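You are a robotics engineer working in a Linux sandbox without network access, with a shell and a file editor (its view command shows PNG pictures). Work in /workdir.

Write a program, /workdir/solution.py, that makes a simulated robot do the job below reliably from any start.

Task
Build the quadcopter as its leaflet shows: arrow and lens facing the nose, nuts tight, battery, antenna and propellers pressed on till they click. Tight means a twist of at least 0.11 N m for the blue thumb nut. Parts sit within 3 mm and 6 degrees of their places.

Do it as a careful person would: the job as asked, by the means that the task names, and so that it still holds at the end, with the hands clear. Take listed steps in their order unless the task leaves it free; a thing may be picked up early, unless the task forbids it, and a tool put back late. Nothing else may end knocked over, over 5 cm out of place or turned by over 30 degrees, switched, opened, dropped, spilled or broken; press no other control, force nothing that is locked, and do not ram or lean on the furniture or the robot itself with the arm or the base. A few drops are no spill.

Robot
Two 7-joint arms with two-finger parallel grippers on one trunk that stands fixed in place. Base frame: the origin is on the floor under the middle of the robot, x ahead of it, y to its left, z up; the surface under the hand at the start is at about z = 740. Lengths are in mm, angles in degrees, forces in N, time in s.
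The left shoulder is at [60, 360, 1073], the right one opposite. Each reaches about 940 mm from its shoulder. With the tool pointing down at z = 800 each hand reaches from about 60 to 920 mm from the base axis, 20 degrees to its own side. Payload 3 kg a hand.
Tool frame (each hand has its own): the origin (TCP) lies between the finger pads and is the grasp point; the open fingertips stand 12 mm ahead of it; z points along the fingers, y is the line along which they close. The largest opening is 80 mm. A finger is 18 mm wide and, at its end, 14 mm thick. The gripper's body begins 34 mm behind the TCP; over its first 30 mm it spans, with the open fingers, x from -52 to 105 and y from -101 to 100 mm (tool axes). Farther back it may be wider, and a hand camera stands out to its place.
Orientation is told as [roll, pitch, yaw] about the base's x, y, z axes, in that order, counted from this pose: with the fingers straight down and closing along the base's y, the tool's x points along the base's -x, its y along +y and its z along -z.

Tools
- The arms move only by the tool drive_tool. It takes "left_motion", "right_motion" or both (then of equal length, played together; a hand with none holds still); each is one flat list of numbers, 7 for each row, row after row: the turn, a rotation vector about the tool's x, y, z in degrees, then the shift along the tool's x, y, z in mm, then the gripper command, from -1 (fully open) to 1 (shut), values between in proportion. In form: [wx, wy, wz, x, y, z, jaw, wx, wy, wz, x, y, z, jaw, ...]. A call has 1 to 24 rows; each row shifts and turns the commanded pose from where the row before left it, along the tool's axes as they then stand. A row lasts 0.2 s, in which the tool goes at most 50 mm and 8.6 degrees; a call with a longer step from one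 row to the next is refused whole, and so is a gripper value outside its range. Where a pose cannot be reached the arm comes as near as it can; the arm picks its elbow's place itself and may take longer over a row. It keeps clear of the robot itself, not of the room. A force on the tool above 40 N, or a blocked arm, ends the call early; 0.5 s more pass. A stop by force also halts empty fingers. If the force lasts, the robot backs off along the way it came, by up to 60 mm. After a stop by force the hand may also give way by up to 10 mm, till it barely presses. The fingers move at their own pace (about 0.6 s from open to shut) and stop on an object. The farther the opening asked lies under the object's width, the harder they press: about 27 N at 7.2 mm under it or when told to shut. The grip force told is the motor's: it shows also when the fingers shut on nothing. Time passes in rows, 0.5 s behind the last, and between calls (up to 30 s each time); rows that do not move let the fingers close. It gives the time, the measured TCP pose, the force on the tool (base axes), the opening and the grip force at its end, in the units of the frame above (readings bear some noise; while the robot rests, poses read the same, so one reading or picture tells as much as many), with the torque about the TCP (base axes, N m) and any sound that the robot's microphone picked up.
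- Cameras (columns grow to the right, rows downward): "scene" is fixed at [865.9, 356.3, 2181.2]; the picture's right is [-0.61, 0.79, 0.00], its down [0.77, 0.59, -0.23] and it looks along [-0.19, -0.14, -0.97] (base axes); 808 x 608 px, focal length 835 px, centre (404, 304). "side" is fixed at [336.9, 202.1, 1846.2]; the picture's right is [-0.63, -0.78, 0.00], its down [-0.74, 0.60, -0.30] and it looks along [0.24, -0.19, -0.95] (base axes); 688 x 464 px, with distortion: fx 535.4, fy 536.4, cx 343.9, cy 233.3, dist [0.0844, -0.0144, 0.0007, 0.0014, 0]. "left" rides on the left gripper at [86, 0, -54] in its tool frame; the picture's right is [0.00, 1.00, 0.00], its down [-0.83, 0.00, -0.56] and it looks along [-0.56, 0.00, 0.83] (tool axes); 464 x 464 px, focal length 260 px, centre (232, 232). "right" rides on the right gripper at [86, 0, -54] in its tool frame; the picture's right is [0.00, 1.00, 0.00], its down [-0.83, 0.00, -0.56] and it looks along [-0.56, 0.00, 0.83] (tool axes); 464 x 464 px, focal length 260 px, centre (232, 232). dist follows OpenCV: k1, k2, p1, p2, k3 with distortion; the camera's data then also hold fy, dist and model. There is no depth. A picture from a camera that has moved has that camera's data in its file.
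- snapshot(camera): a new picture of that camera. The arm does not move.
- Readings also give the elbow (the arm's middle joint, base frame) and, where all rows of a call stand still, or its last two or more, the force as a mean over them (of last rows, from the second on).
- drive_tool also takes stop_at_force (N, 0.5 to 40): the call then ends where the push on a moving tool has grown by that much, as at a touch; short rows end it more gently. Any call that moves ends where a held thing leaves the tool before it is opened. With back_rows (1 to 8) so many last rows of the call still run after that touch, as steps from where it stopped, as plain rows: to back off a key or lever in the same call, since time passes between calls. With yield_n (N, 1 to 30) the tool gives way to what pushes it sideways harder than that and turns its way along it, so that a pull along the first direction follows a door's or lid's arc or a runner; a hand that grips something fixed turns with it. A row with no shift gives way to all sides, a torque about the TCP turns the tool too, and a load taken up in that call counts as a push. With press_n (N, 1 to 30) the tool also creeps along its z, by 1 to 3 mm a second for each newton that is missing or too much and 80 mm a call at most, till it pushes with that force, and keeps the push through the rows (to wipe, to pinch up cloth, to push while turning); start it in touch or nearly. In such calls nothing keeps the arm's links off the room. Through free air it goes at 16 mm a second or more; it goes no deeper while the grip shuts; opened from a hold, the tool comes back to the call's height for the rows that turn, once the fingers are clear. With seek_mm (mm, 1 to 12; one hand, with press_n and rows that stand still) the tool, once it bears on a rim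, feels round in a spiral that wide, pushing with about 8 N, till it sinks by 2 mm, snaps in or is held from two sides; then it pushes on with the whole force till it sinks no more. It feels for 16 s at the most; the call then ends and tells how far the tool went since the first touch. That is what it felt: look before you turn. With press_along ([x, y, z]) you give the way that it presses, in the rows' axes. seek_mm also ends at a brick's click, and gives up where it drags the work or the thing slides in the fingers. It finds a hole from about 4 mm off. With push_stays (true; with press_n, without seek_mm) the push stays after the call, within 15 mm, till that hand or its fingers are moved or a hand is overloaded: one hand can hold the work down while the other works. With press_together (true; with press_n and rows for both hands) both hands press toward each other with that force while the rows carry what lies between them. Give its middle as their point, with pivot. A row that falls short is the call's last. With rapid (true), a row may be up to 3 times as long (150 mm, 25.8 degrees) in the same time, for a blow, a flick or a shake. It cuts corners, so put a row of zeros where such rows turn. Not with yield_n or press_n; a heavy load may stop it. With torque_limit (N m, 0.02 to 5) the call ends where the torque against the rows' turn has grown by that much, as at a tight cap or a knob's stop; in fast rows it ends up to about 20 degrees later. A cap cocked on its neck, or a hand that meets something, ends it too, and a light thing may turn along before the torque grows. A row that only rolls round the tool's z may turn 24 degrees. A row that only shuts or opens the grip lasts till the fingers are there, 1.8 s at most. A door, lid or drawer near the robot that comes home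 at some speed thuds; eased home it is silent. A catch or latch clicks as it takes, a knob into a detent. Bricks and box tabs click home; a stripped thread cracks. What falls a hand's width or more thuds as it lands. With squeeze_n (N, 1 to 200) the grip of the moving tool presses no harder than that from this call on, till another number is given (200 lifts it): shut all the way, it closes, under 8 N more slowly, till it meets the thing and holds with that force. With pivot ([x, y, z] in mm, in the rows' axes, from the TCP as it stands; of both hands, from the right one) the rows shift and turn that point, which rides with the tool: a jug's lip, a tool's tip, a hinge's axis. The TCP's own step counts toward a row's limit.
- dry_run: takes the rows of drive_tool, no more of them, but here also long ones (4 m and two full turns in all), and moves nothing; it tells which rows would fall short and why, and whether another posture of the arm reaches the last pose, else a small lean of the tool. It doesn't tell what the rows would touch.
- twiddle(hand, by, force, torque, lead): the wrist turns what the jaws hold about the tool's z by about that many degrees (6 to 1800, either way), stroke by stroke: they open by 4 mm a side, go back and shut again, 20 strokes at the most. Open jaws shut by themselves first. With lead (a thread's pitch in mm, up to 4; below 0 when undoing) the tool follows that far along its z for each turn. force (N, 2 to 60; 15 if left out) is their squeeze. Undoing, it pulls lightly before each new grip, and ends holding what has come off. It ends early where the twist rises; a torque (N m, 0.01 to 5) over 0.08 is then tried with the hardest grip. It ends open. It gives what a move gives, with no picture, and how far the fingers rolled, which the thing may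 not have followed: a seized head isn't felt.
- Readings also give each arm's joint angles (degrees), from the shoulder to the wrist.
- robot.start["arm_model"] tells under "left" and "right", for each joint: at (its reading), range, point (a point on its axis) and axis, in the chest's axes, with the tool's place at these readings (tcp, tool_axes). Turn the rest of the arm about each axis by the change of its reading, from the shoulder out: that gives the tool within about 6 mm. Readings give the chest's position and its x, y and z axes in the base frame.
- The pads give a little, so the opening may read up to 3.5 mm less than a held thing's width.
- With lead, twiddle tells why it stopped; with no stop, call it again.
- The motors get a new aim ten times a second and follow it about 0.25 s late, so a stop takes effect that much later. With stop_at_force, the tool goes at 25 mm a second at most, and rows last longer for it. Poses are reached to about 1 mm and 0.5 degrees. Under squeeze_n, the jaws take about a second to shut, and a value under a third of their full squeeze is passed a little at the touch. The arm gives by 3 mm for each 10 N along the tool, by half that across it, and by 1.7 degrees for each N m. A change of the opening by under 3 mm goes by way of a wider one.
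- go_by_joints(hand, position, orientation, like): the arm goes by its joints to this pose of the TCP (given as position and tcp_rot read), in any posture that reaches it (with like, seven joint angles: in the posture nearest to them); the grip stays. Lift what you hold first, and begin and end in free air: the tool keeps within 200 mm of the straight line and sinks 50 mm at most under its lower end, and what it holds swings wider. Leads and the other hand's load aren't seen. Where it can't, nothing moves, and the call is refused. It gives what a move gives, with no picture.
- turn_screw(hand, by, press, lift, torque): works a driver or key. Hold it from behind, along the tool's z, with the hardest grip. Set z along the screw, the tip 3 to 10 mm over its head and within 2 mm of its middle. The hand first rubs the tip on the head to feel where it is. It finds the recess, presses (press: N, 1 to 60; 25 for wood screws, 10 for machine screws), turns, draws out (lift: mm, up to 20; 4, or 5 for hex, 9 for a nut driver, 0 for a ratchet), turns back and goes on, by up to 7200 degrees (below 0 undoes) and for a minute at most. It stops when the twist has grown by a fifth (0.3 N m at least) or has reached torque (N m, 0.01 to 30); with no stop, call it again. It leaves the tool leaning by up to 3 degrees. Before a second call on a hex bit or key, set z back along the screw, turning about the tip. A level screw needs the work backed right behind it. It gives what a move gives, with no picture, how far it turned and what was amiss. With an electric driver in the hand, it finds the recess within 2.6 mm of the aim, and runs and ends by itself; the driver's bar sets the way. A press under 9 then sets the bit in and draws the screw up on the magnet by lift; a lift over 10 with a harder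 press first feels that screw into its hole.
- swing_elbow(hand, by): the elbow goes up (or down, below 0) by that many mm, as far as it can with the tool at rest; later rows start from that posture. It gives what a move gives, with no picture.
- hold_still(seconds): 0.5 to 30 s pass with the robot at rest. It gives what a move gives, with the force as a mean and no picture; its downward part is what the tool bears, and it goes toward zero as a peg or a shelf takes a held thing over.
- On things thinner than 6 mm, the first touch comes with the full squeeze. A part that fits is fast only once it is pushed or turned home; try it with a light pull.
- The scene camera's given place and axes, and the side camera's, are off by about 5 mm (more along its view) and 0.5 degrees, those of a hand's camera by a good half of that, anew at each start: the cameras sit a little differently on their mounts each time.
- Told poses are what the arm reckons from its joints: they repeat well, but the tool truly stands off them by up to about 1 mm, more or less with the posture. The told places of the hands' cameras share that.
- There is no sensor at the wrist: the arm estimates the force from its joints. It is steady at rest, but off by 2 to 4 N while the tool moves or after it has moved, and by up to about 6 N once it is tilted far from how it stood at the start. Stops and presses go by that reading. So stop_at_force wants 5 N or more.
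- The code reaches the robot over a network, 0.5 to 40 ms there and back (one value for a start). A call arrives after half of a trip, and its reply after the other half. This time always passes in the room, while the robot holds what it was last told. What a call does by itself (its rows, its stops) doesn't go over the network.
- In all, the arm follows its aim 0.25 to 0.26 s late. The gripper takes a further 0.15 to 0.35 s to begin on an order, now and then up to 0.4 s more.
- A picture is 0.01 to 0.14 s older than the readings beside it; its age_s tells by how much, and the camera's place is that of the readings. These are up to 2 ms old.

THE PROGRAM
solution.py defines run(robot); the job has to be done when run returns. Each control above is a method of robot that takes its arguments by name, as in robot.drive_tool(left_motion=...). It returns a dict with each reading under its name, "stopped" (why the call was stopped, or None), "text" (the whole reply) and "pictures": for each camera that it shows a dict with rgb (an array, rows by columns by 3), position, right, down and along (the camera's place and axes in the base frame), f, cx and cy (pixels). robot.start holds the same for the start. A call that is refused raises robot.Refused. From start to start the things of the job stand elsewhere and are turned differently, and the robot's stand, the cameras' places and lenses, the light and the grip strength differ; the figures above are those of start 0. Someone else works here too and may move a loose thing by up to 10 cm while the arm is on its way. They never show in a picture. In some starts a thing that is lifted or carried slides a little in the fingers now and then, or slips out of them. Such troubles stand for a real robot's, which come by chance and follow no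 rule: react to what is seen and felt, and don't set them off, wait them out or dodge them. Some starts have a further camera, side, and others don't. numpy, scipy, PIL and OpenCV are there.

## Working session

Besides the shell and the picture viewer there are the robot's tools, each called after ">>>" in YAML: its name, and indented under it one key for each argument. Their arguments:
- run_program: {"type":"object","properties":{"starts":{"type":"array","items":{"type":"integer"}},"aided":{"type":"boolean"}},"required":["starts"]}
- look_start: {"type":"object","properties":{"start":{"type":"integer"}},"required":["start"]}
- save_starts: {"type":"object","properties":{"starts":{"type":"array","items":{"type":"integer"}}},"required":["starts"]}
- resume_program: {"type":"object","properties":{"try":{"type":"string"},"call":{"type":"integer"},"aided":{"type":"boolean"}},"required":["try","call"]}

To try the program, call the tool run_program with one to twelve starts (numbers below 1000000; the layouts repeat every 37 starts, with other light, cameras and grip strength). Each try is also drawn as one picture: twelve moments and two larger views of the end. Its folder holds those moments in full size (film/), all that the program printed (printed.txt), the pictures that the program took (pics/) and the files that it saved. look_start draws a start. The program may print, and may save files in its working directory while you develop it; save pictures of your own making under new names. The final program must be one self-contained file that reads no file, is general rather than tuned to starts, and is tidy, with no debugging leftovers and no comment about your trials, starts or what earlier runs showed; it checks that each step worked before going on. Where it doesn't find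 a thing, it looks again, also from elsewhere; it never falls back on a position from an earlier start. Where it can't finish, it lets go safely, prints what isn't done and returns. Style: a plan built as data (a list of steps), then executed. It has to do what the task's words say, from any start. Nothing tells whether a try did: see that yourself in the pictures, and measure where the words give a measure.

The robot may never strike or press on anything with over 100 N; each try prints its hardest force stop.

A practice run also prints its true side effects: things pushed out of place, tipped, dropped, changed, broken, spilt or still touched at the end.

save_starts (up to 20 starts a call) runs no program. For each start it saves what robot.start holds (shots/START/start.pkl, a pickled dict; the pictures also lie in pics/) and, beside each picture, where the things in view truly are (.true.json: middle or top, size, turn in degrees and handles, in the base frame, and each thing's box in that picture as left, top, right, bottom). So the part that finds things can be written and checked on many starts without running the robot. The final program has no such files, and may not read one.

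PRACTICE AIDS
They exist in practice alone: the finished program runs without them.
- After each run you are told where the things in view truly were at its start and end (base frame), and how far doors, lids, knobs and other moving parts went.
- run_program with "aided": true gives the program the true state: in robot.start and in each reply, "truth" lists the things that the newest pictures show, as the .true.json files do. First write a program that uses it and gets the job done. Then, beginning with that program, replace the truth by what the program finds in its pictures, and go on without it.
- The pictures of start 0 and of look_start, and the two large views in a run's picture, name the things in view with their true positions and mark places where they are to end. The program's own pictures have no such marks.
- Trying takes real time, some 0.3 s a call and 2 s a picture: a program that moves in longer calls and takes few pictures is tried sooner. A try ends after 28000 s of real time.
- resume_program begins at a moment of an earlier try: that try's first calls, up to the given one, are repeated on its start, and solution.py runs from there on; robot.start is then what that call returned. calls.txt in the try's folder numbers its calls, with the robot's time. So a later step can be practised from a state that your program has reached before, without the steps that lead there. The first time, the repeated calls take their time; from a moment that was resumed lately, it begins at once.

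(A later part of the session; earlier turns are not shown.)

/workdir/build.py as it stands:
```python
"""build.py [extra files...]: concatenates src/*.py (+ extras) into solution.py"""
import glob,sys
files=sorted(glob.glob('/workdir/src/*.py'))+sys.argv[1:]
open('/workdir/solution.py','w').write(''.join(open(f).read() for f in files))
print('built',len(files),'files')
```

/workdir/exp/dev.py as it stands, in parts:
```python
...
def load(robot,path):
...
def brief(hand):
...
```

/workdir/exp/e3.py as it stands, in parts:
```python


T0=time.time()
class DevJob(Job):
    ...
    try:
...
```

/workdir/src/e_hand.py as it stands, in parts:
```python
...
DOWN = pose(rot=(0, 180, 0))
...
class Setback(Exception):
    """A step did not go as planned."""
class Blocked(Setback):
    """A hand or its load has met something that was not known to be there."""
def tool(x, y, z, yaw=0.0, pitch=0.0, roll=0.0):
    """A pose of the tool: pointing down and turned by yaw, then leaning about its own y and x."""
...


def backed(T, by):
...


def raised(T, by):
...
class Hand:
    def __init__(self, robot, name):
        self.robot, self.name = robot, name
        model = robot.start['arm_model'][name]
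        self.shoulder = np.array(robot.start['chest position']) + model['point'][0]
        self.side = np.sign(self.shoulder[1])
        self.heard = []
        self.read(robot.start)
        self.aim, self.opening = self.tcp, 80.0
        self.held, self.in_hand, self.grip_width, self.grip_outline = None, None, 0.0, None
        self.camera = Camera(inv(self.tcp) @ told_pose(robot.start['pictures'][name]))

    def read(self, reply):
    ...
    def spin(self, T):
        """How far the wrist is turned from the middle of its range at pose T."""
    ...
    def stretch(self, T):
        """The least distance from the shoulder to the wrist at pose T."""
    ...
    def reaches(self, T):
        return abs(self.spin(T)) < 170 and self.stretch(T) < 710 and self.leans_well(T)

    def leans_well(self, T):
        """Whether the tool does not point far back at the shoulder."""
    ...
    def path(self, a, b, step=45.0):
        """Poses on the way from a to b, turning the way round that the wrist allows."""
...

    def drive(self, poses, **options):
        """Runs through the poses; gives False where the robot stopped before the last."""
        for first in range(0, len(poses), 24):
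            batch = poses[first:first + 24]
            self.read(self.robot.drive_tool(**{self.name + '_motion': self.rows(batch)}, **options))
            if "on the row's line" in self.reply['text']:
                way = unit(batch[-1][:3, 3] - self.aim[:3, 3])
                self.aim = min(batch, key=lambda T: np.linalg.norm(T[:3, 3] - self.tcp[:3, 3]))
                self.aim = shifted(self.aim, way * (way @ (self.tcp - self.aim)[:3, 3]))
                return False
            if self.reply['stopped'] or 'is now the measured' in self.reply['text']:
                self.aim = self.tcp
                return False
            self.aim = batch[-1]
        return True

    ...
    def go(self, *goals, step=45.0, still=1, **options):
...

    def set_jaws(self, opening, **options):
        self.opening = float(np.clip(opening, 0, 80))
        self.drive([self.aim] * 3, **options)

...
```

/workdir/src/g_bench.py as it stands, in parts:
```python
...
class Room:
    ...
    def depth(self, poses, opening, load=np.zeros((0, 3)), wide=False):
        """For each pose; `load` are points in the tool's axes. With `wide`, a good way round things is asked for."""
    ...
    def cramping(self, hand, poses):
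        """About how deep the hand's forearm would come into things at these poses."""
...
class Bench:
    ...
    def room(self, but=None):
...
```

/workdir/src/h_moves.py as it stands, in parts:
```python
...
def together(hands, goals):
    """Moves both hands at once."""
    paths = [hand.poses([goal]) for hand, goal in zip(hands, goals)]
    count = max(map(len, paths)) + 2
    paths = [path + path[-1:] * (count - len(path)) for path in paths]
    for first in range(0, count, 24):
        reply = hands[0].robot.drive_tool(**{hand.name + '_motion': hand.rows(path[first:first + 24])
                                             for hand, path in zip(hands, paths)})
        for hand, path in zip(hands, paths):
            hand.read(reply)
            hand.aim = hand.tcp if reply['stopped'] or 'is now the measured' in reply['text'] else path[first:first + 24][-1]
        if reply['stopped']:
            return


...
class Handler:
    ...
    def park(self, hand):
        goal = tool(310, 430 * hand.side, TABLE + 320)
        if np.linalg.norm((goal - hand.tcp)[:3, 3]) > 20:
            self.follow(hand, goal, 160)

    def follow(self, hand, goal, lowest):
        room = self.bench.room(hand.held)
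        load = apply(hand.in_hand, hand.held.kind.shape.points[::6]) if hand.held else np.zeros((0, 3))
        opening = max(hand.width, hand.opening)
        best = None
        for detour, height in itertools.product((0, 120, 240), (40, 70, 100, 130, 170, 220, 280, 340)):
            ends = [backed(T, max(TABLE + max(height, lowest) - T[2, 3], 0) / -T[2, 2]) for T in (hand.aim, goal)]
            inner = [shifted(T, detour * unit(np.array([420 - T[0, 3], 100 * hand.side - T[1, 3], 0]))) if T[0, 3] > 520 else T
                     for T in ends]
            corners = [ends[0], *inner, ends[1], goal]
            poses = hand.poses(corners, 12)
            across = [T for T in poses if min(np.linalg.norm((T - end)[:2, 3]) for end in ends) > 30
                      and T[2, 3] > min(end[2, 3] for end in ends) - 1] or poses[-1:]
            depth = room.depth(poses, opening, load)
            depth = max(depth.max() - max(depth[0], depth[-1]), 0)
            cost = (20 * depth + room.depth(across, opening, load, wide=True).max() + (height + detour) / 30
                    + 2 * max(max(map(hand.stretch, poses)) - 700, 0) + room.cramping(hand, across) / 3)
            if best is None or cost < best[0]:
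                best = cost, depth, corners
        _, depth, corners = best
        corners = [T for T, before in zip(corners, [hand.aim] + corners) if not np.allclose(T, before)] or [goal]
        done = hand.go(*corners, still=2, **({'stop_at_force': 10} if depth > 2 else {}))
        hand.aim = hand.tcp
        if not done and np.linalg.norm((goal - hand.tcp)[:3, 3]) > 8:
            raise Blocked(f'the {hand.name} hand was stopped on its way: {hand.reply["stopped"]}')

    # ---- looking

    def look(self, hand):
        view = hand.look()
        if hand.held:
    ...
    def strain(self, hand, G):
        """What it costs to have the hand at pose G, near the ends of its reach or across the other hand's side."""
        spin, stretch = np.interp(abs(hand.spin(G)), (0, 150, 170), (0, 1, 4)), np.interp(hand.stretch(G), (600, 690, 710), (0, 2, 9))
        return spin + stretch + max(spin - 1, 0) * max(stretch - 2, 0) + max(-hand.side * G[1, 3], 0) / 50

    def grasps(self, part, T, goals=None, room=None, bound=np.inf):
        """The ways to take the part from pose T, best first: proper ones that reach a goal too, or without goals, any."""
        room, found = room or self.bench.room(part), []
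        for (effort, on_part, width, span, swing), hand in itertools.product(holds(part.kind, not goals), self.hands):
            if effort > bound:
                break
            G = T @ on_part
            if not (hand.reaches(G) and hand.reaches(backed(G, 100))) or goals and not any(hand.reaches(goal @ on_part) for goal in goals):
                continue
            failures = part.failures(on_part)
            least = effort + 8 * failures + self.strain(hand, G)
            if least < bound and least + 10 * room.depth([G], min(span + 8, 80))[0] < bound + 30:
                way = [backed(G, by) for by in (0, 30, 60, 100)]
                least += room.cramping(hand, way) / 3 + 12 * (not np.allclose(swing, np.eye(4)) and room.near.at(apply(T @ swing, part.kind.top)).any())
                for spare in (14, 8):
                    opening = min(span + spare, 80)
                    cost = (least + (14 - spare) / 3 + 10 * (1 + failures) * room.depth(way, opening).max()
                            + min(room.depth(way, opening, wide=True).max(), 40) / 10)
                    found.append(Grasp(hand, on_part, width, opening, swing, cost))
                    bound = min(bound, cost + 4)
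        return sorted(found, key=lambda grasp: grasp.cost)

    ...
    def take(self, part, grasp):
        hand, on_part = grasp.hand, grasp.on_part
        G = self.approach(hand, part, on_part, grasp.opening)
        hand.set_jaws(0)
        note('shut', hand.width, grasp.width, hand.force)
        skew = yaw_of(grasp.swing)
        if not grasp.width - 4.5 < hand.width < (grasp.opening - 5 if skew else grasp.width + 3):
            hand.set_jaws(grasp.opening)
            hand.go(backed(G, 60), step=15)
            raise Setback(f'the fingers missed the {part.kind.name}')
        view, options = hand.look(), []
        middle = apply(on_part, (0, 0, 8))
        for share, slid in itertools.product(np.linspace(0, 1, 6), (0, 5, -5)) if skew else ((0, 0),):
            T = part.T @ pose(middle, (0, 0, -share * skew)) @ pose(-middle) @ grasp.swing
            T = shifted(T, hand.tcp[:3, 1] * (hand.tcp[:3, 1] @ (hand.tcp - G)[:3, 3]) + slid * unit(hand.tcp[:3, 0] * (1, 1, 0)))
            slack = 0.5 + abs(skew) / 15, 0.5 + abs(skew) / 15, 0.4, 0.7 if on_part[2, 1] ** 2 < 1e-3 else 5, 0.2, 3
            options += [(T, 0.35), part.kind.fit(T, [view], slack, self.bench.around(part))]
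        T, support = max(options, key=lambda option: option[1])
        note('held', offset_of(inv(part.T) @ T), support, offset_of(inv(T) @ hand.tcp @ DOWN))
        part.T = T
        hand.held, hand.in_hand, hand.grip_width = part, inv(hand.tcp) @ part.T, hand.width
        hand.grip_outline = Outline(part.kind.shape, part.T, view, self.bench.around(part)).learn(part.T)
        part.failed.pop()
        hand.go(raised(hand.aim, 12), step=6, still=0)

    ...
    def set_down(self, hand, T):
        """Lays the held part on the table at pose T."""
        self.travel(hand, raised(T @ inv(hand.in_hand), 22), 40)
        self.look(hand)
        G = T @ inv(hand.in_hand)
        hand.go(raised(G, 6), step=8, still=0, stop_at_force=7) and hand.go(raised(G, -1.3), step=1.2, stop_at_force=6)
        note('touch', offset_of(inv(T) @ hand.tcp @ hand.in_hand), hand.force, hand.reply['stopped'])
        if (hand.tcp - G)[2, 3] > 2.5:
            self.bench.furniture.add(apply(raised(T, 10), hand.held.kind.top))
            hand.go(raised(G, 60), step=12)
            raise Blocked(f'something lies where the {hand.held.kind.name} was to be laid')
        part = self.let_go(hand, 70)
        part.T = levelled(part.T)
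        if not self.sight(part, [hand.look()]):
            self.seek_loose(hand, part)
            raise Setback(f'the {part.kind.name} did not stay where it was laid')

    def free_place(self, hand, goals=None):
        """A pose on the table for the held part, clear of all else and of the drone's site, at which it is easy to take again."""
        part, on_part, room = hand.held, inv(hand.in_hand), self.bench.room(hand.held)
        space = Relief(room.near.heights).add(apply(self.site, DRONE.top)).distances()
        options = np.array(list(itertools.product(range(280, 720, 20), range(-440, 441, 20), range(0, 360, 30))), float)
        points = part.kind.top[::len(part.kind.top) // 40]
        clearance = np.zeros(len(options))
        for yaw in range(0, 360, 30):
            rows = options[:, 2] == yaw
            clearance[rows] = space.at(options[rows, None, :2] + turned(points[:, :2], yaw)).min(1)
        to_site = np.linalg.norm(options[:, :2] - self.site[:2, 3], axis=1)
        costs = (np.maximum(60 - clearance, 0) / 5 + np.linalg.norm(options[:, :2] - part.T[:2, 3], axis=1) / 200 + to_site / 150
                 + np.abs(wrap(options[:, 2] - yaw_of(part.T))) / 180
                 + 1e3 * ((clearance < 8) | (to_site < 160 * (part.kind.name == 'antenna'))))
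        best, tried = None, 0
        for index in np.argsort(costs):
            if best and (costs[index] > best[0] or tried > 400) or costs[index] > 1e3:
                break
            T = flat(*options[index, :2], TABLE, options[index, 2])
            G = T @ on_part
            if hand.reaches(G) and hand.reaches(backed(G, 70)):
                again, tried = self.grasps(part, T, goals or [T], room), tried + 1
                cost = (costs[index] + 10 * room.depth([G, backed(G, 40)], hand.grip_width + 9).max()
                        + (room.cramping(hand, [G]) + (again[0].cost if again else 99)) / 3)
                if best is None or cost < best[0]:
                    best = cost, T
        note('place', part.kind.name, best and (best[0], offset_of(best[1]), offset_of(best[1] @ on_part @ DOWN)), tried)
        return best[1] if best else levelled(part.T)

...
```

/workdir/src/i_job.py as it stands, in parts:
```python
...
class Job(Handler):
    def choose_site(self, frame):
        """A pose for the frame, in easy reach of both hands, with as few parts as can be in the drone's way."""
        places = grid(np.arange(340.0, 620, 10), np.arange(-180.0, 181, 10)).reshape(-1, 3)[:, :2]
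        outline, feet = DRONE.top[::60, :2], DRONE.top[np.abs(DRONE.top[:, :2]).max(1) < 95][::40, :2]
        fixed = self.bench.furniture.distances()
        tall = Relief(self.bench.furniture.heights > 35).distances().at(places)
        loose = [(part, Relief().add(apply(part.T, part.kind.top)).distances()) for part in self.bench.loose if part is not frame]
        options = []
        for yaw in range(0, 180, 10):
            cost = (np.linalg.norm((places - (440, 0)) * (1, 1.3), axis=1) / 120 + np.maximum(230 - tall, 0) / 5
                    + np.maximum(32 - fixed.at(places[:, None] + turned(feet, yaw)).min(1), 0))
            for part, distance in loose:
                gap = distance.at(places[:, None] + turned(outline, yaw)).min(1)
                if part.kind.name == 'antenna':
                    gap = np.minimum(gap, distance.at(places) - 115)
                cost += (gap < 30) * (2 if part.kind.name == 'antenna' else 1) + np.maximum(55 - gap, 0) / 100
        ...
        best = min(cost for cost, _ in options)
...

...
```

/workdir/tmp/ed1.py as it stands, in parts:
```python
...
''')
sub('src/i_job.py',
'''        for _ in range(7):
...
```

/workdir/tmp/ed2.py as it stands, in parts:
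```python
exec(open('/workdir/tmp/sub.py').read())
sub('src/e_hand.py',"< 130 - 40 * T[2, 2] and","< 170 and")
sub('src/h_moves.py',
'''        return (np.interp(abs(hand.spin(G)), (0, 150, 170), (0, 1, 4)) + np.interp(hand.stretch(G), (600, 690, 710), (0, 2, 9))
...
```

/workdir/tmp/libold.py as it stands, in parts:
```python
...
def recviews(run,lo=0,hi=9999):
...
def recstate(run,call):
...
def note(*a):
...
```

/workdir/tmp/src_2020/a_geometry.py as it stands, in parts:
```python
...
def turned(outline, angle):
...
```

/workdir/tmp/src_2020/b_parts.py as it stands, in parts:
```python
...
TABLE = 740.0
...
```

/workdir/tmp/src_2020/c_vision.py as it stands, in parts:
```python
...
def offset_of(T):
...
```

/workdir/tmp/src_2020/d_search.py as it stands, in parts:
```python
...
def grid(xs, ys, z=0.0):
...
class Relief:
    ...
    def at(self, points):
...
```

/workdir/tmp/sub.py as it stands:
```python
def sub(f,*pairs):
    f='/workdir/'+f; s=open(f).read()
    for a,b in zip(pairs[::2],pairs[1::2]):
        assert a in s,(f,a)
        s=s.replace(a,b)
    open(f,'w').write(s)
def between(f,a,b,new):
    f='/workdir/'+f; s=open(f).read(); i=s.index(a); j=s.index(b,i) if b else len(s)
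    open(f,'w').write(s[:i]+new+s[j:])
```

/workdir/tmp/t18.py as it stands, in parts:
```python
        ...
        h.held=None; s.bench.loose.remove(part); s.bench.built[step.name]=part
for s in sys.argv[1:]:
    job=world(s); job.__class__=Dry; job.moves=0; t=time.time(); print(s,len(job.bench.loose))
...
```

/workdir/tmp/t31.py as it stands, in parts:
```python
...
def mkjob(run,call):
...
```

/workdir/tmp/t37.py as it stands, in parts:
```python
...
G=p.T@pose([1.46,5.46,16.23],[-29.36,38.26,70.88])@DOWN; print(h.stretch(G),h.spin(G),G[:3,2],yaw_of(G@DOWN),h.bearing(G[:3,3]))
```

View /workdir/tmp/sheet.png

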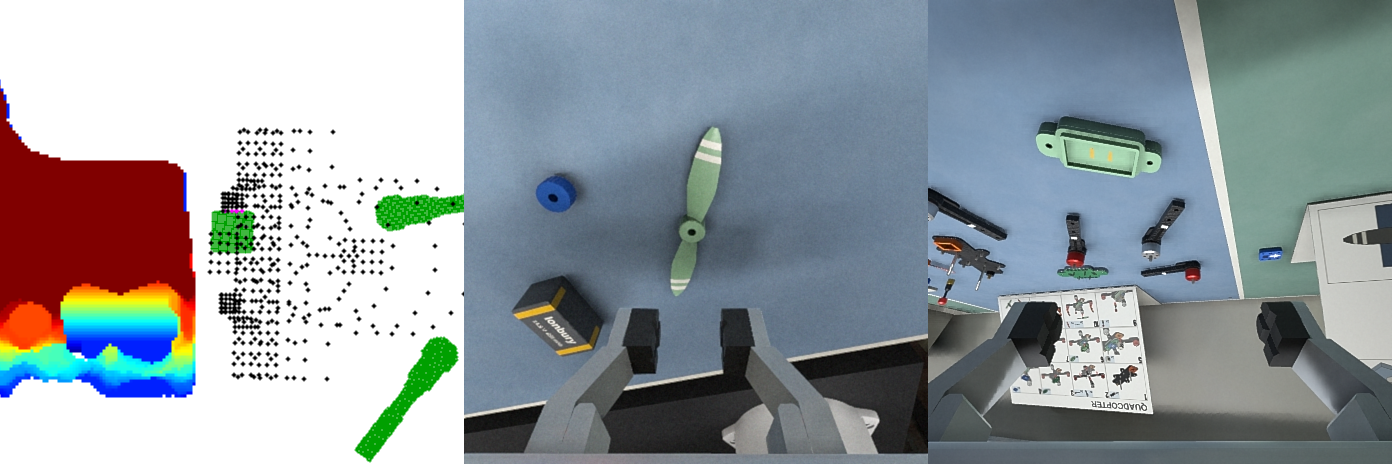

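```bash
cd /workdir && cat > tmp/t38.py <<'EOF'
exec(open('/workdir/tmp/t31.py').read())
for c in (94,113,168):
    st=recstate('037_start7',c); h=st['hands'][0]; print(c,h['reply']['left_joint angles'],h['reply']['left_elbow'],offset_of(h['tcp']@DOWN))
job=mkjob('037_start7',113); H=job.hands[0]
for k,v in recviews('037_start7',113,168).items(): print(k,v.h,offset_of(v.tcp@DOWN).round(),round(H.stretch(v.tcp)),round(H.spin(v.tcp)))
print(st['start']['arm_model']['left']['range'])
EOF
python tmp/t38.py; sed -n 113,137p runs/037_start7/calls.txt | tr '\n' ';'
```

```text
94 [-164.0, 20.5, 158.5, 165.9, -147.0, -12.7, 117.7] [31.1, 400.0, 1395.9] [328.1  287.9  920.4   -6.86 -25.95 -25.17]
113 [-164.4, 20.3, 157.7, 165.6, -147.1, -13.3, 117.3] [32.0, 399.9, 1396.0] [328.7  291.8  920.9   -7.12 -25.68 -24.5 ]
168 [66.4, 33.1, -50.9, 139.7, -19.4, 13.7, 99.5] [205.2, 188.1, 1309.1] [560.7  286.7  814.6   15.61 -27.18  57.65]
113 right [ 379. -340.  825.   -1.   -1.  160.] 683 -89
116 left [352. 294. 914.  -6. -26. -17.] 129 40
118 left [587. 338. 824.  15. -27.  59.] 408 108
123 left [580. 319. 872.  15. -26.  58.] 400 109
125 left [590. 322. 869.  16. -26.  59.] 413 110
132 left [588. 334. 872.  44.  24.   8.] 563 56
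134 left [762. 340. 784.  39.  33. -94.] 623 -53
141 left [616. 350. 953.  -0.  -0.  -1.] 475 45
143 left [767. 332. 852.  12. -12.  89.] 623 137
145 left [766. 348. 794.  12. -12.  90.] 626 136
151 left [631. 370. 978.   0.  -0.   0.] 496 45
153 left [672. 321. 842.  21. -25.  76.] 522 127
155 left [677. 350. 791.  20. -25.  76.] 526 124
159 left [680. 370. 756.  21. -25.  76.] 536 122
162 left [578. 317. 777.  16. -27.  58.] 417 109
168 left [561. 287. 815.  16. -27.  58.] 398 112
[[-164.0, 164.0], [-99.0, 99.0], [-164.0, 164.0], [6.0, 174.0], [-164.0, 164.0], [-33.0, 179.0], [-209.0, 119.0]]
113 187.0 s snapshot;114 192.8 s drive_tool;115 193.9 s drive_tool;116 193.9 s snapshot;117 198.3 s drive_tool;118 198.3 s snapshot;119 199.8 s drive_tool;120 201.3 s drive_tool;121 202.7 s drive_tool;122 222.4 s drive_tool;123 222.4 s snapshot;124 223.2 s drive_tool;125 223.2 s snapshot;126 224.3 s drive_tool;127 225.1 s drive_tool;128 226.6 s drive_tool;129 227.7 s drive_tool;130 249.1 s drive_tool;131 252.9 s drive_tool;132 252.9 s snapshot;133 257.7 s drive_tool;134 257.7 s snapshot;135 259.6 s drive_tool;136 261.1 s drive_tool;137 262.2 s drive_tool;
```

```bash
cd /workdir && cat > tmp/t38.py <<'EOF'
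exec(open('/workdir/tmp/t31.py').read())
for c in (94,113):
    st=recstate('037_start7',c); h=st['hands'][0]; print(c,[l for l in h['reply']['text'].split('\n') if not l.startswith(('left_','right_','chest'))], h['reply']['stopped'],offset_of(h['aim']@DOWN))
import collections
R=[]
for f in sorted(glob.glob('/workdir/runs/03[0-7]*/state_*.pkl')):
    st=pickle.load(open(f,'rb'))
    for h,n in zip(st['hands'],('left','right')):
        R.append((f.split('/')[-2],f.split('_')[-1],n,np.array(h['reply'][n+'_joint angles']),h['reply'][n+'_elbow']))
J=np.array([r[3] for r in R]); print(len(J)); print(np.percentile(np.abs(J),(50,90,97,99,100),axis=0))
for r in R:
    if abs(r[3][2])>80 or abs(r[3][4])>80: print(*r)
EOF
python tmp/t38.py | cut -c1-500 | head -40
```

```text
94 ['time: 151.5', 'left hand out of reach, approached as far as the arm can: row 1 (row 1: joint 1, 7 at its end (1 is at the shoulder); short by 27.0 mm and 5.0 degrees)', "left joints allow a turn about the tool's z of: [350.0, 0.0]"] None [328.1  287.9  920.4   -6.86 -25.95 -25.17]
113 ['time: 175.3', 'left hand out of reach, approached as far as the arm can: row 1 (row 1: joint 1, 7 at its end (1 is at the shoulder); short by 27.0 mm and 5.0 degrees)', "left joints allow a turn about the tool's z of: [340.0, 0.0]"] None [328.7  291.8  920.9   -7.12 -25.68 -24.5 ]
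670
[[ 29.7   56.6   31.4  160.95  26.95  70.55  32.2 ]
 [134.3   80.52 133.5  165.9   61.86  93.34  99.32]
 [141.18  85.8  136.3  166.3   85.14  99.2  131.59]
 [144.45  86.8  145.51 169.6  153.4  100.5  154.49]
 [164.7   87.7  159.3  173.4  162.5  106.9  199.7 ]]
030_start10 264.pkl left [-77.4 -37.4 124.7 131.3  53.6  38.6  -2. ] [76.1, 122.2, 1296.0]
030_start10 644.pkl right [-134.7   83.8  133.9  160.9  -46.2   97.3   31.6] [-114.9, -621.0, 1164.2]
030_start11 569.pkl right [ 151.9  -54.  -108.9  127.7  -69.2   55.6   25.3] [336.1, -418.9, 1236.9]
030_start11 593.pkl right [ 140.1  -51.4 -107.1  139.6  -72.8   51.2   25.7] [312.2, -467.0, 1251.0]
030_start11 613.pkl right [ 161.1  -67.1 -110.7  103.2  -69.7   65.7  -33.3] [371.0, -385.1, 1169.1]
030_start11 658.pkl left [-141.2   77.6  136.3  161.6  -42.1   91.3   26.2] [-135.0, 590.1, 1199.0]
030_start11 658.pkl right [ 141.8  -51.3 -102.5  147.   -75.8   51.    -8.3] [311.9, -456.0, 1256.0]
030_start11 698.pkl left [-141.2   77.6  136.3  161.6  -42.1   91.3   26.2] [-135.0, 590.1, 1199.0]
030_start11 698.pkl right [ 136.7  -44.8 -111.3  135.8  -65.3   46.4   56.7] [290.2, -470.9, 1275.9]
030_start11 702.pkl left [-141.2   77.6  136.3  161.6  -42.1   91.3   26.2] [-135.0, 590.1, 1199.0]
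030_start11 702.pkl right [ 151.6  -32.7 -112.   130.1  -44.6   45.7  117.3] [269.9, -386.1, 1322.1]
030_start11 703.pkl left [-141.2   77.6  136.3  161.6  -42.1   91.3   26.2] [-135.0, 590.1, 1199.0]
030_start14 259.pkl left [-135.3   82.7  133.6  160.8  -45.8   96.2   30.5] [-116.1, 618.0, 1169.9]
030_start14 283.pkl left [-36.3  68.4  76.  130.9 -81.2  65.4   0.2] [350.0, 474.1, 1171.0]
030_start14 343.pkl left [-130.9   86.6  132.9  160.1  -47.9  100.5   34.4] [-98.8, 635.1, 1148.0]
030_start14 400.pkl left [-130.9   86.6  132.9  160.1  -47.9  100.5   34.4] [-98.8, 635.1, 1148.0]
030_start14 425.pkl left [-130.9   86.6  132.9  160.1  -47.9  100.5   34.4] [-98.8, 635.1, 1148.0]
030_start14 447.pkl left [-130.9   86.6  132.9  160.1  -47.9  100.5   34.4] [-98.8, 635.1, 1148.0]
030_start14 457.pkl left [-130.9   86.6  132.9  160.1  -47.9  100.5   34.4] [-98.8, 635.1, 1148.0]
030_start14 504.pkl right [ 125.8   67.  -146.6  164.    31.    80.5  -45.3] [-58.1, -119.0, 1260.0]
030_start14 525.pkl left [-132.5   86.8  133.1  160.9  -47.6   99.7   33.5] [-107.1, 631.1, 1147.1]
030_start14 547.pkl left [-132.5   86.8  133.1  160.9  -47.6   99.7   33.5] [-107.1, 631.1, 1147.1]
030_start14 567.pkl left [-132.5   86.8  133.1  160.9  -47.6   99.7   33.5] [-107.1, 631.1, 1147.1]
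030_start14 605.pkl left [-132.5   86.8  133.1  160.9  -47.6   99.7   33.5] [-107.1, 631.1, 1147.1]
030_start14 649.pkl left [-132.5   86.8  133.1  160.9  -47.6   99.7   33.5] [-107.1, 631.1, 1147.1]
030_start14 653.pkl left [-132.5   86.8  133.1  160.9  -47.6   99.7   33.5] [-107.1, 631.1, 1147.1]
030_start14 654.pkl left [-132.5   86.8  133.1  160.9  -47.6   99.7   33.5] [-107.1, 631.1, 1147.1]
030_start14 654.pkl right [ 125.3   66.2 -146.2  163.7   31.1   80.4  -45.7] [-54.0, -120.1, 1262.9]
030_start21 179.pkl left [-140.1   78.   136.6  161.5  -42.5   91.9   27.3] [-131.0, 594.0, 1197.2]
030_start21 220.pkl left [-43.7  53.9  74.6 149.  -81.5  51.3 -72.3] [309.0, 488.3, 1242.0]
030_start21 289.pkl left [-130.5   87.7  132.2  160.2  -48.8  101.    34.4] [-97.0, 638.1, 1141.1]
030_start21 311.pkl left [-48.3  70.6  79.9 148.5 -87.4  68.3 -72.3] [322.0, 532.0, 1164.1]
```

```bash
cd /workdir; cat > tmp/ed3.py <<'EOF'
exec(open('/workdir/tmp/sub.py').read())
sub('src/e_hand.py',
"        return abs(self.spin(T)) < 170 and self.stretch(T) < 710 and self.leans_well(T)",
'''        x, y, _ = backed(T, 207)[:3, 3]
        return abs(self.spin(T)) < 170 and 200 < self.stretch(T) < 710 and x > 180 - 0.6 * min(self.side * y, 0) and self.leans_well(T)''',
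'''            if self.reply['stopped'] or 'is now the measured' in self.reply['text']:
''','''            if self.halted(batch[-1]):
''',
'''    def drive(self, poses, **options):''','''    def halted(self, goal):
        """Whether the last call was stopped, or fell short of the goal."""
        return bool(self.reply['stopped'] or 'is now the measured' in self.reply['text']
                    or f'{self.name} hand out of reach' in self.reply['text'] and np.abs(offset_of(inv(goal) @ self.tcp)).max() > 5)

    def drive(self, poses, **options):''',
'''    def set_jaws(self, opening, **options):''','''    def unwind(self):
        """Takes the arm by its joints to its parking place, in about the posture that it had at the start."""
        if self.tcp[2, 3] < TABLE + 220:
            self.go(raised(self.tcp, TABLE + 220 - self.tcp[2, 3]), stop_at_force=10)
        if self.tcp[2, 3] > TABLE + 120:
            self.read(self.robot.go_by_joints(hand=self.name, position=self.parking[:3, 3].tolist(), orientation=[0, 0, 0],
                                              like=list(self.robot.start[self.name + '_joint angles'])))
            self.aim = self.tcp

    def set_jaws(self, opening, **options):''',
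'''        self.heard = []
''','''        self.parking, self.heard = tool(345, 500 * self.side, TABLE + 380), []
''')
sub('src/h_moves.py',
'''            hand.aim = hand.tcp if reply['stopped'] or 'is now the measured' in reply['text'] else path[first:first + 24][-1]
''','''            hand.aim = hand.tcp if hand.halted(path[:first + 24][-1]) else path[:first + 24][-1]
''',
'''        goal = tool(310, 430 * hand.side, TABLE + 320)
        if np.linalg.norm((goal - hand.tcp)[:3, 3]) > 20:
            self.follow(hand, goal, 160)
''','''        if np.linalg.norm((hand.parking - hand.tcp)[:3, 3]) > 20:
            self.follow(hand, hand.parking, 160)
''',
'''            cost = (20 * depth + room.depth(across, opening, load, wide=True).max() + (height + detour) / 30
                    + 2 * max(max(map(hand.stretch, poses)) - 700, 0) + room.cramping(hand, across) / 3)
''','''            stretches = [hand.stretch(T) for T in poses]
            cost = (20 * depth + room.depth(across, opening, load, wide=True).max() + (height + detour) / 30 + room.cramping(hand, across) / 3
                    + 2 * max(max(stretches) - 700, 0) + max(300 - min(stretches), 0) / 4)
''',
'''        if not done and np.linalg.norm((goal - hand.tcp)[:3, 3]) > 8:
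            raise Blocked(f'the {hand.name} hand was stopped on its way: {hand.reply["stopped"]}')
''','''        if not done and np.linalg.norm((goal - hand.tcp)[:3, 3]) > 8:
            if hand.reply['stopped']:
                raise Blocked(f'the {hand.name} hand was stopped on its way: {hand.reply["stopped"]}')
            note('SHORT', brief(hand), hand.reply[hand.name + '_joint angles'], offset_of(goal @ DOWN))
            hand.unwind()
            raise Setback(f'the {hand.name} hand fell short of its goal')
''',
'''        return spin + stretch + max(spin - 1, 0) * max(stretch - 2, 0) + max(-hand.side * G[1, 3], 0) / 50
''','''        fold = np.interp(min(hand.stretch(G), hand.stretch(backed(G, 100))), (200, 260, 350), (12, 4, 0))
        return spin + stretch + max(spin - 1, 0) * max(stretch - 2, 0) + fold + max(-hand.side * G[1, 3], 0) / 50
''',
"(room.cramping(hand, [G]) + (again[0].cost if again else 99)) / 3)","(room.cramping(hand, [G]) + 2 * self.strain(hand, G) + (again[0].cost if again else 99)) / 3)",
"hand.reaches(G) and hand.reaches(backed(G, 70))","hand.reaches(G) and hand.reaches(backed(G, 100))",
'''        if (hand.tcp - G)[2, 3] > 2.5:
            self.bench.furniture''','''        if (hand.tcp - G)[2, 3] > 4 + 2 * hand.balks ** 2:
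            hand.balks += 1
            self.bench.furniture''',
"        hand.held, hand.in_hand, hand.grip_width = part, inv(hand.tcp) @ part.T, hand.width\n","        hand.held, hand.in_hand, hand.grip_width, hand.balks = part, inv(hand.tcp) @ part.T, hand.width, 0\n")
sub('src/e_hand.py',"self.held, self.in_hand, self.grip_width, self.grip_outline = None, None, 0.0, None","self.held, self.in_hand, self.grip_width, self.grip_outline, self.balks = None, None, 0.0, None, 0")
EOF
python tmp/ed3.py; (python tmp/t18.py 0 1 2 3 4 5 6 7 8 9 10 11 > tmp/o1.txt 2>&1 & python tmp/t18.py 12 13 14 15 16 17 18 19 20 21 22 23 25 > tmp/o2.txt 2>&1; wait); cat tmp/o1.txt tmp/o2.txt | cut -c1-150
```

```text
0 17
    site [370.  80.] moves 3 cpu 10
1 17
    site [ 450. -150.] moves 5 cpu 25
2 17
    SETBACK rear left propeller no good grasp for the orange propeller
    site [ 340. -140.] moves 6 cpu 15
3 17
    push green propeller [ 812. -271.] cost 12 lean 15 open 80 [-13. -48.   0.] [ 3.  3.  0.  0.  0. 39.]
    site [360.  70.] moves 3 cpu 42
4 17
    push canopy [859. 404.] cost 21 lean 30 open 80 [-25.  25.   0.] [ 7. -9.  0.  0.  0. -8.]
    take canopy [853. 413.] left cost 13.0 depth 0.0 stretch 698 lean 29 skew 0 open 79 [0. 0.] 120
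    push orange propeller [ 846. -487.] cost 37 lean 29 open 0 [-22. -27.   0.] [-18.   1.   0.   0.   0. -20.]
    take orange propeller [ 828. -488.] right cost 18.3 depth 0.4 stretch 699 lean 0 skew 0 open 23 [0. 0.] -49
    push green propeller [ 703. -454.] cost 9 lean 15 open 80 [ 3. 35.  0.] [  7.  21.   0.   0.   0. -40.]
    site [550.  40.] moves 8 cpu 135
5 17
    take nut [ 858. -351.] right cost 17.3 depth 0.0 stretch 709 lean 7 skew 0 open 32 [0. 0.] 110
    push orange propeller [ 782. -166.] cost 10 lean 30 open 80 [-45.  21.   0.] [ 23.  34.   0.   0.   0. -55.]
    site [440.   0.] moves 7 cpu 57
6 17
    take antenna [ 867. -260.] right cost 20.6 depth 0.0 stretch 692 lean 21 skew 15 open 30 [ 1. -6.] -60
    down antenna [ 560. -220.] depth 0.0 True lean 62 [ 0.77 -0.45 -0.45]
    push green propeller [781. -65.] cost 12 lean 15 open 80 [-61. -43.   0.] [-21.  54.   0.   0.   0. -60.]
    site [440.   0.] moves 9 cpu 68
7 17
    take canopy [898. 198.] left cost 13.3 depth 0.0 stretch 702 lean 30 skew 0 open 79 [0. 0.] 11
    site [340. -20.] moves 7 cpu 11
8 17
    site [410.   0.] moves 4 cpu 7
9 17
    site [450.   0.] moves 6 cpu 17
10 17
    down antenna [ 620. -100.] depth 0.0 True lean 62 [ 0.77  0.45 -0.45]
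    push orange propeller [ 627. -333.] cost 13 lean 29 open 0 [-65. -37.   0.] [-55.   9.   0.   0.   0. -34.]
    site [430.  10.] moves 4 cpu 39
11 17
    push flight controller [914. 428.] cost 15 lean 30 open 80 [-35.  35.   0.] [ -4.  28.   0.   0.   0. -35.]
    take camera [ 917. -178.] right cost 44.0 depth 0.0 stretch 706 lean 45 skew 29 open 48 [ 0. -2.] 158
    down camera [620. 120.] depth 0.0 True lean 45 [ 0.55  0.46 -0.7 ]
    site [440.   0.] moves 8 cpu 31
12 17
    site [ 450. -150.] moves 6 cpu 13
13 17
    site [440.   0.] moves 4 cpu 14
14 17
    push flight controller [920. 336.] cost 21 lean 30 open 80 [-48. -13.   0.] [ 31. -14.   0.   0.   0.  27.]
    take orange propeller [ 610. -398.] right cost 14.3 depth 0.0 stretch 447 lean 10 skew -15 open 29 [0. 0.] -55
    push green propeller [ 934. -244.] cost 21 lean 29 open 80 [-43. -61.   0.] [10. 11.  0.  0.  0. 56.]
    down green propeller [ 640. -100.] depth 0.0 True lean 44 [ 0.71 -0.   -0.71]
    site [430.  30.] moves 6 cpu 39
15 17
    site [400. -70.] moves 5 cpu 18
16 17
    push flight controller [899. 197.] cost 46 lean 30 open 80 [-50.   4.   0.] [30. -6.  0.  0.  0. 38.]
    push flight controller [868. 194.] cost 18 lean 30 open 80 [-68.  32.   0.] [ 19. -41.   0.   0.   0.  43.]
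    take battery [ 884. -337.] right cost 15.2 depth 0.0 stretch 706 lean 21 skew 0 open 44 [0. 0.] 28
    SETBACK front right propeller no good grasp for the orange propeller
    site [350. 130.] moves 7 cpu 36
17 17
    site [370.  30.] moves 3 cpu 7
18 17
    take canopy [933. 364.] left cost 25.1 depth 0.0 stretch 700 lean 44 skew 0 open 79 [0. 0.] -163
    down canopy [580. 160.] depth 0.0 True lean 44 [ 0.61  0.35 -0.71]
    site [370.  80.] moves 4 cpu 17
19 17
    site [340.  80.] moves 5 cpu 11
20 17
    site [400. -50.] moves 5 cpu 16
21 17
    take orange propeller [ 911. -319.] right cost 115.6 depth 4.4 stretch 705 lean 45 skew 59 open 70 [0. 0.] -170
    down orange propeller [560. -20.] depth 0.0 True lean 45 [ 0.67  0.25 -0.7 ]
    site [340.  80.] moves 7 cpu 24
22 17
    site [550. 160.] moves 8 cpu 17
23 17
    site [430.  10.] moves 7 cpu 18
25 17
    push battery [ 934. -316.] cost 52 lean 44 open 80 [ -4. -50.   0.] [-13.   8.   0.   0.   0.  15.]
    push battery [ 938. -331.] cost 22 lean 44 open 80 [-43. -61.   0.] [ 5. 56.  0.  0.  0. 42.]
    site [380.  10.] moves 4 cpu 23
```

```bash
cd /workdir && sed 's/^for s in sys.argv/LOUD=1\nfor s in sys.argv/' tmp/t18.py > tmp/t18l.py && (python tmp/t18l.py 2 | tail -12 | cut -c1-200 &  python tmp/t18l.py 16 > tmp/o2.txt; wait); tail -12 tmp/o2.txt | cut -c1-200
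```

```text
fetch green propeller [ 637.12 -191.06] 5.100363079843063 2.112042838291848 (np.float64(0.5237835450044107), 'right')
fetch orange propeller [516.54  49.25] inf inf None
shift orange propeller left [-0.   0.  13.8  0.  -0.   0. ] 0.0 0.5218238963842199
place orange propeller (np.float64(35.052611400312834), array([480.,  20., 740.,   0.,   0., -30.]), array([480. ,  20. , 753.8,  -0. ,  -0. , -30. ])) 401
fetch orange propeller [480.  20.] inf inf None
shift orange propeller left [-0.   0.  13.8  0.  -0.   0. ] 0.0 0.8030033886687111
place orange propeller (np.float64(34.657356336227096), array([480.,  20., 740.,   0.,   0., -30.]), array([480. ,  20. , 753.8,  -0. ,  -0. , -30. ])) 401
fetch orange propeller [480.  20.] inf inf None
shift orange propeller left [-0.   0.  13.8  0.  -0.   0. ] 0.0 0.8030033886687111
place orange propeller (np.float64(34.657356336227096), array([480.,  20., 740.,   0.,   0., -30.]), array([480. ,  20. , 753.8,  -0. ,  -0. , -30. ])) 401
    SETBACK rear left propeller no good grasp for the orange propeller
    site [ 340. -140.] moves 6 cpu 13
fetch antenna [445.85 -72.21] 4.081791692681615 2.1129085462670125 (np.float64(0.06056806021827091), 'right')
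fetch orange propeller [ 419.12 -295.76] inf inf None
shift orange propeller right [ 1.39  0.   14.57  0.   10.    0.  ] 0.0 2.37593442280229
place orange propeller (np.float64(35.84563464444125), array([380., -80., 740.,   0.,   0.,  30.]), array([381.2 , -79.31, 754.57,  -2.62,   9.77,  29.92])) 401
fetch orange propeller [380. -80.] inf inf None
shift orange propeller right [-0.   0.  13.8  0.  -0.   0. ] 0.0 0.935545727489473
place orange propeller (np.float64(34.7811093389254), array([400., -80., 740.,   0.,   0.,  30.]), array([400. , -80. , 753.8,   0. ,  -0. ,  30. ])) 401
fetch orange propeller [400. -80.] inf inf None
shift orange propeller right [-0.   0.  13.8  0.  -0.   0. ] 0.0 0.36296069389579744
place orange propeller (np.float64(34.681109338925395), array([400., -80., 740.,   0.,   0.,  30.]), array([400. , -80. , 753.8,   0. ,  -0. ,  30. ])) 401
    SETBACK front right propeller no good grasp for the orange propeller
    site [350. 130.] moves 7 cpu 26
```

```bash
cd /workdir && cat > tmp/ed4.py <<'EOF'
exec(open('/workdir/tmp/sub.py').read())
sub('src/i_job.py',
"grid(np.arange(340.0, 620, 10), np.arange(-180.0, 181, 10)).reshape(-1, 3)[:, :2]\n",
'''grid(np.arange(370.0, 620, 10), np.arange(-180.0, 181, 10)).reshape(-1, 3)[:, :2]
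        elbow_room = np.min([np.linalg.norm(places - hand.shoulder[:2], axis=1) for hand in self.hands], 0)
        awkward = np.linalg.norm((places - (450, 0)) * (1, 1.3), axis=1) / 120 + np.interp(elbow_room, (440, 460, 510), (20, 1.2, 0))
''',
'''            cost = (np.linalg.norm((places - (440, 0)) * (1, 1.3), axis=1) / 120 + np.maximum(230 - tall, 0) / 5
                    + np.maximum(32 - fixed.at(places[:, None] + turned(feet, yaw)).min(1), 0))
''','''            cost = awkward + np.maximum(230 - tall, 0) / 5 + np.maximum(32 - fixed.at(places[:, None] + turned(feet, yaw)).min(1), 0)
''')
EOF
python tmp/ed4.py; (python tmp/t18.py 0 1 2 3 4 5 6 7 8 9 10 11 > tmp/o1.txt 2>&1 & python tmp/t18.py 12 13 14 15 16 17 18 19 20 21 22 23 25 > tmp/o2.txt 2>&1; wait); cat tmp/o1.txt tmp/o2.txt | grep -E "site|SETB|put|^[0-9]" | paste -s | sed 's/\t/ /g; s/  */ /g; s/ \([0-9]* 17\) /\n\1 /g'
```

```text
0 17 site [490. 110.] moves 4 cpu 11
1 17 put rear right propeller depth 3.2 site [ 500. -100.] moves 6 cpu 21
2 17 site [370. 10.] moves 3 cpu 8
3 17 site [390. 10.] moves 3 cpu 36
4 17 site [550. 40.] moves 8 cpu 131
5 17 site [450. 0.] moves 7 cpu 51
6 17 site [450. 0.] moves 9 cpu 70
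7 17 site [470. -50.] moves 7 cpu 12
8 17 site [410. 0.] moves 4 cpu 8
9 17 site [450. 0.] moves 6 cpu 20
10 17 site [450. 10.] moves 5 cpu 54
11 17 site [450. 0.] moves 8 cpu 35
12 17 site [ 500. -130.] moves 6 cpu 14
13 17 site [450. 0.] moves 3 cpu 12
14 17 site [460. 20.] moves 6 cpu 36
15 17 site [570. 40.] moves 4 cpu 9
16 17 site [510. 110.] moves 5 cpu
31 17 17 site [440. 0.] moves 4 cpu 9
18 17 site [440. 20.] moves 5 cpu 21
19 17 site [560. 50.] moves 4 cpu 8
20 17 site [450. -10.] moves 5 cpu 15
21 17 site [450. 0.] moves 7 cpu 24
22 17 site [550. 160.] moves 8 cpu 18
23 17 site [430. 10.] moves 7 cpu 14
25 17 site [400. 0.] moves 4 cpu 21
```

```bash
cd /workdir && echo '{}' > exp/cfg.json && python build.py exp/dev.py exp/e3.py
```

```text
built 11 files
```

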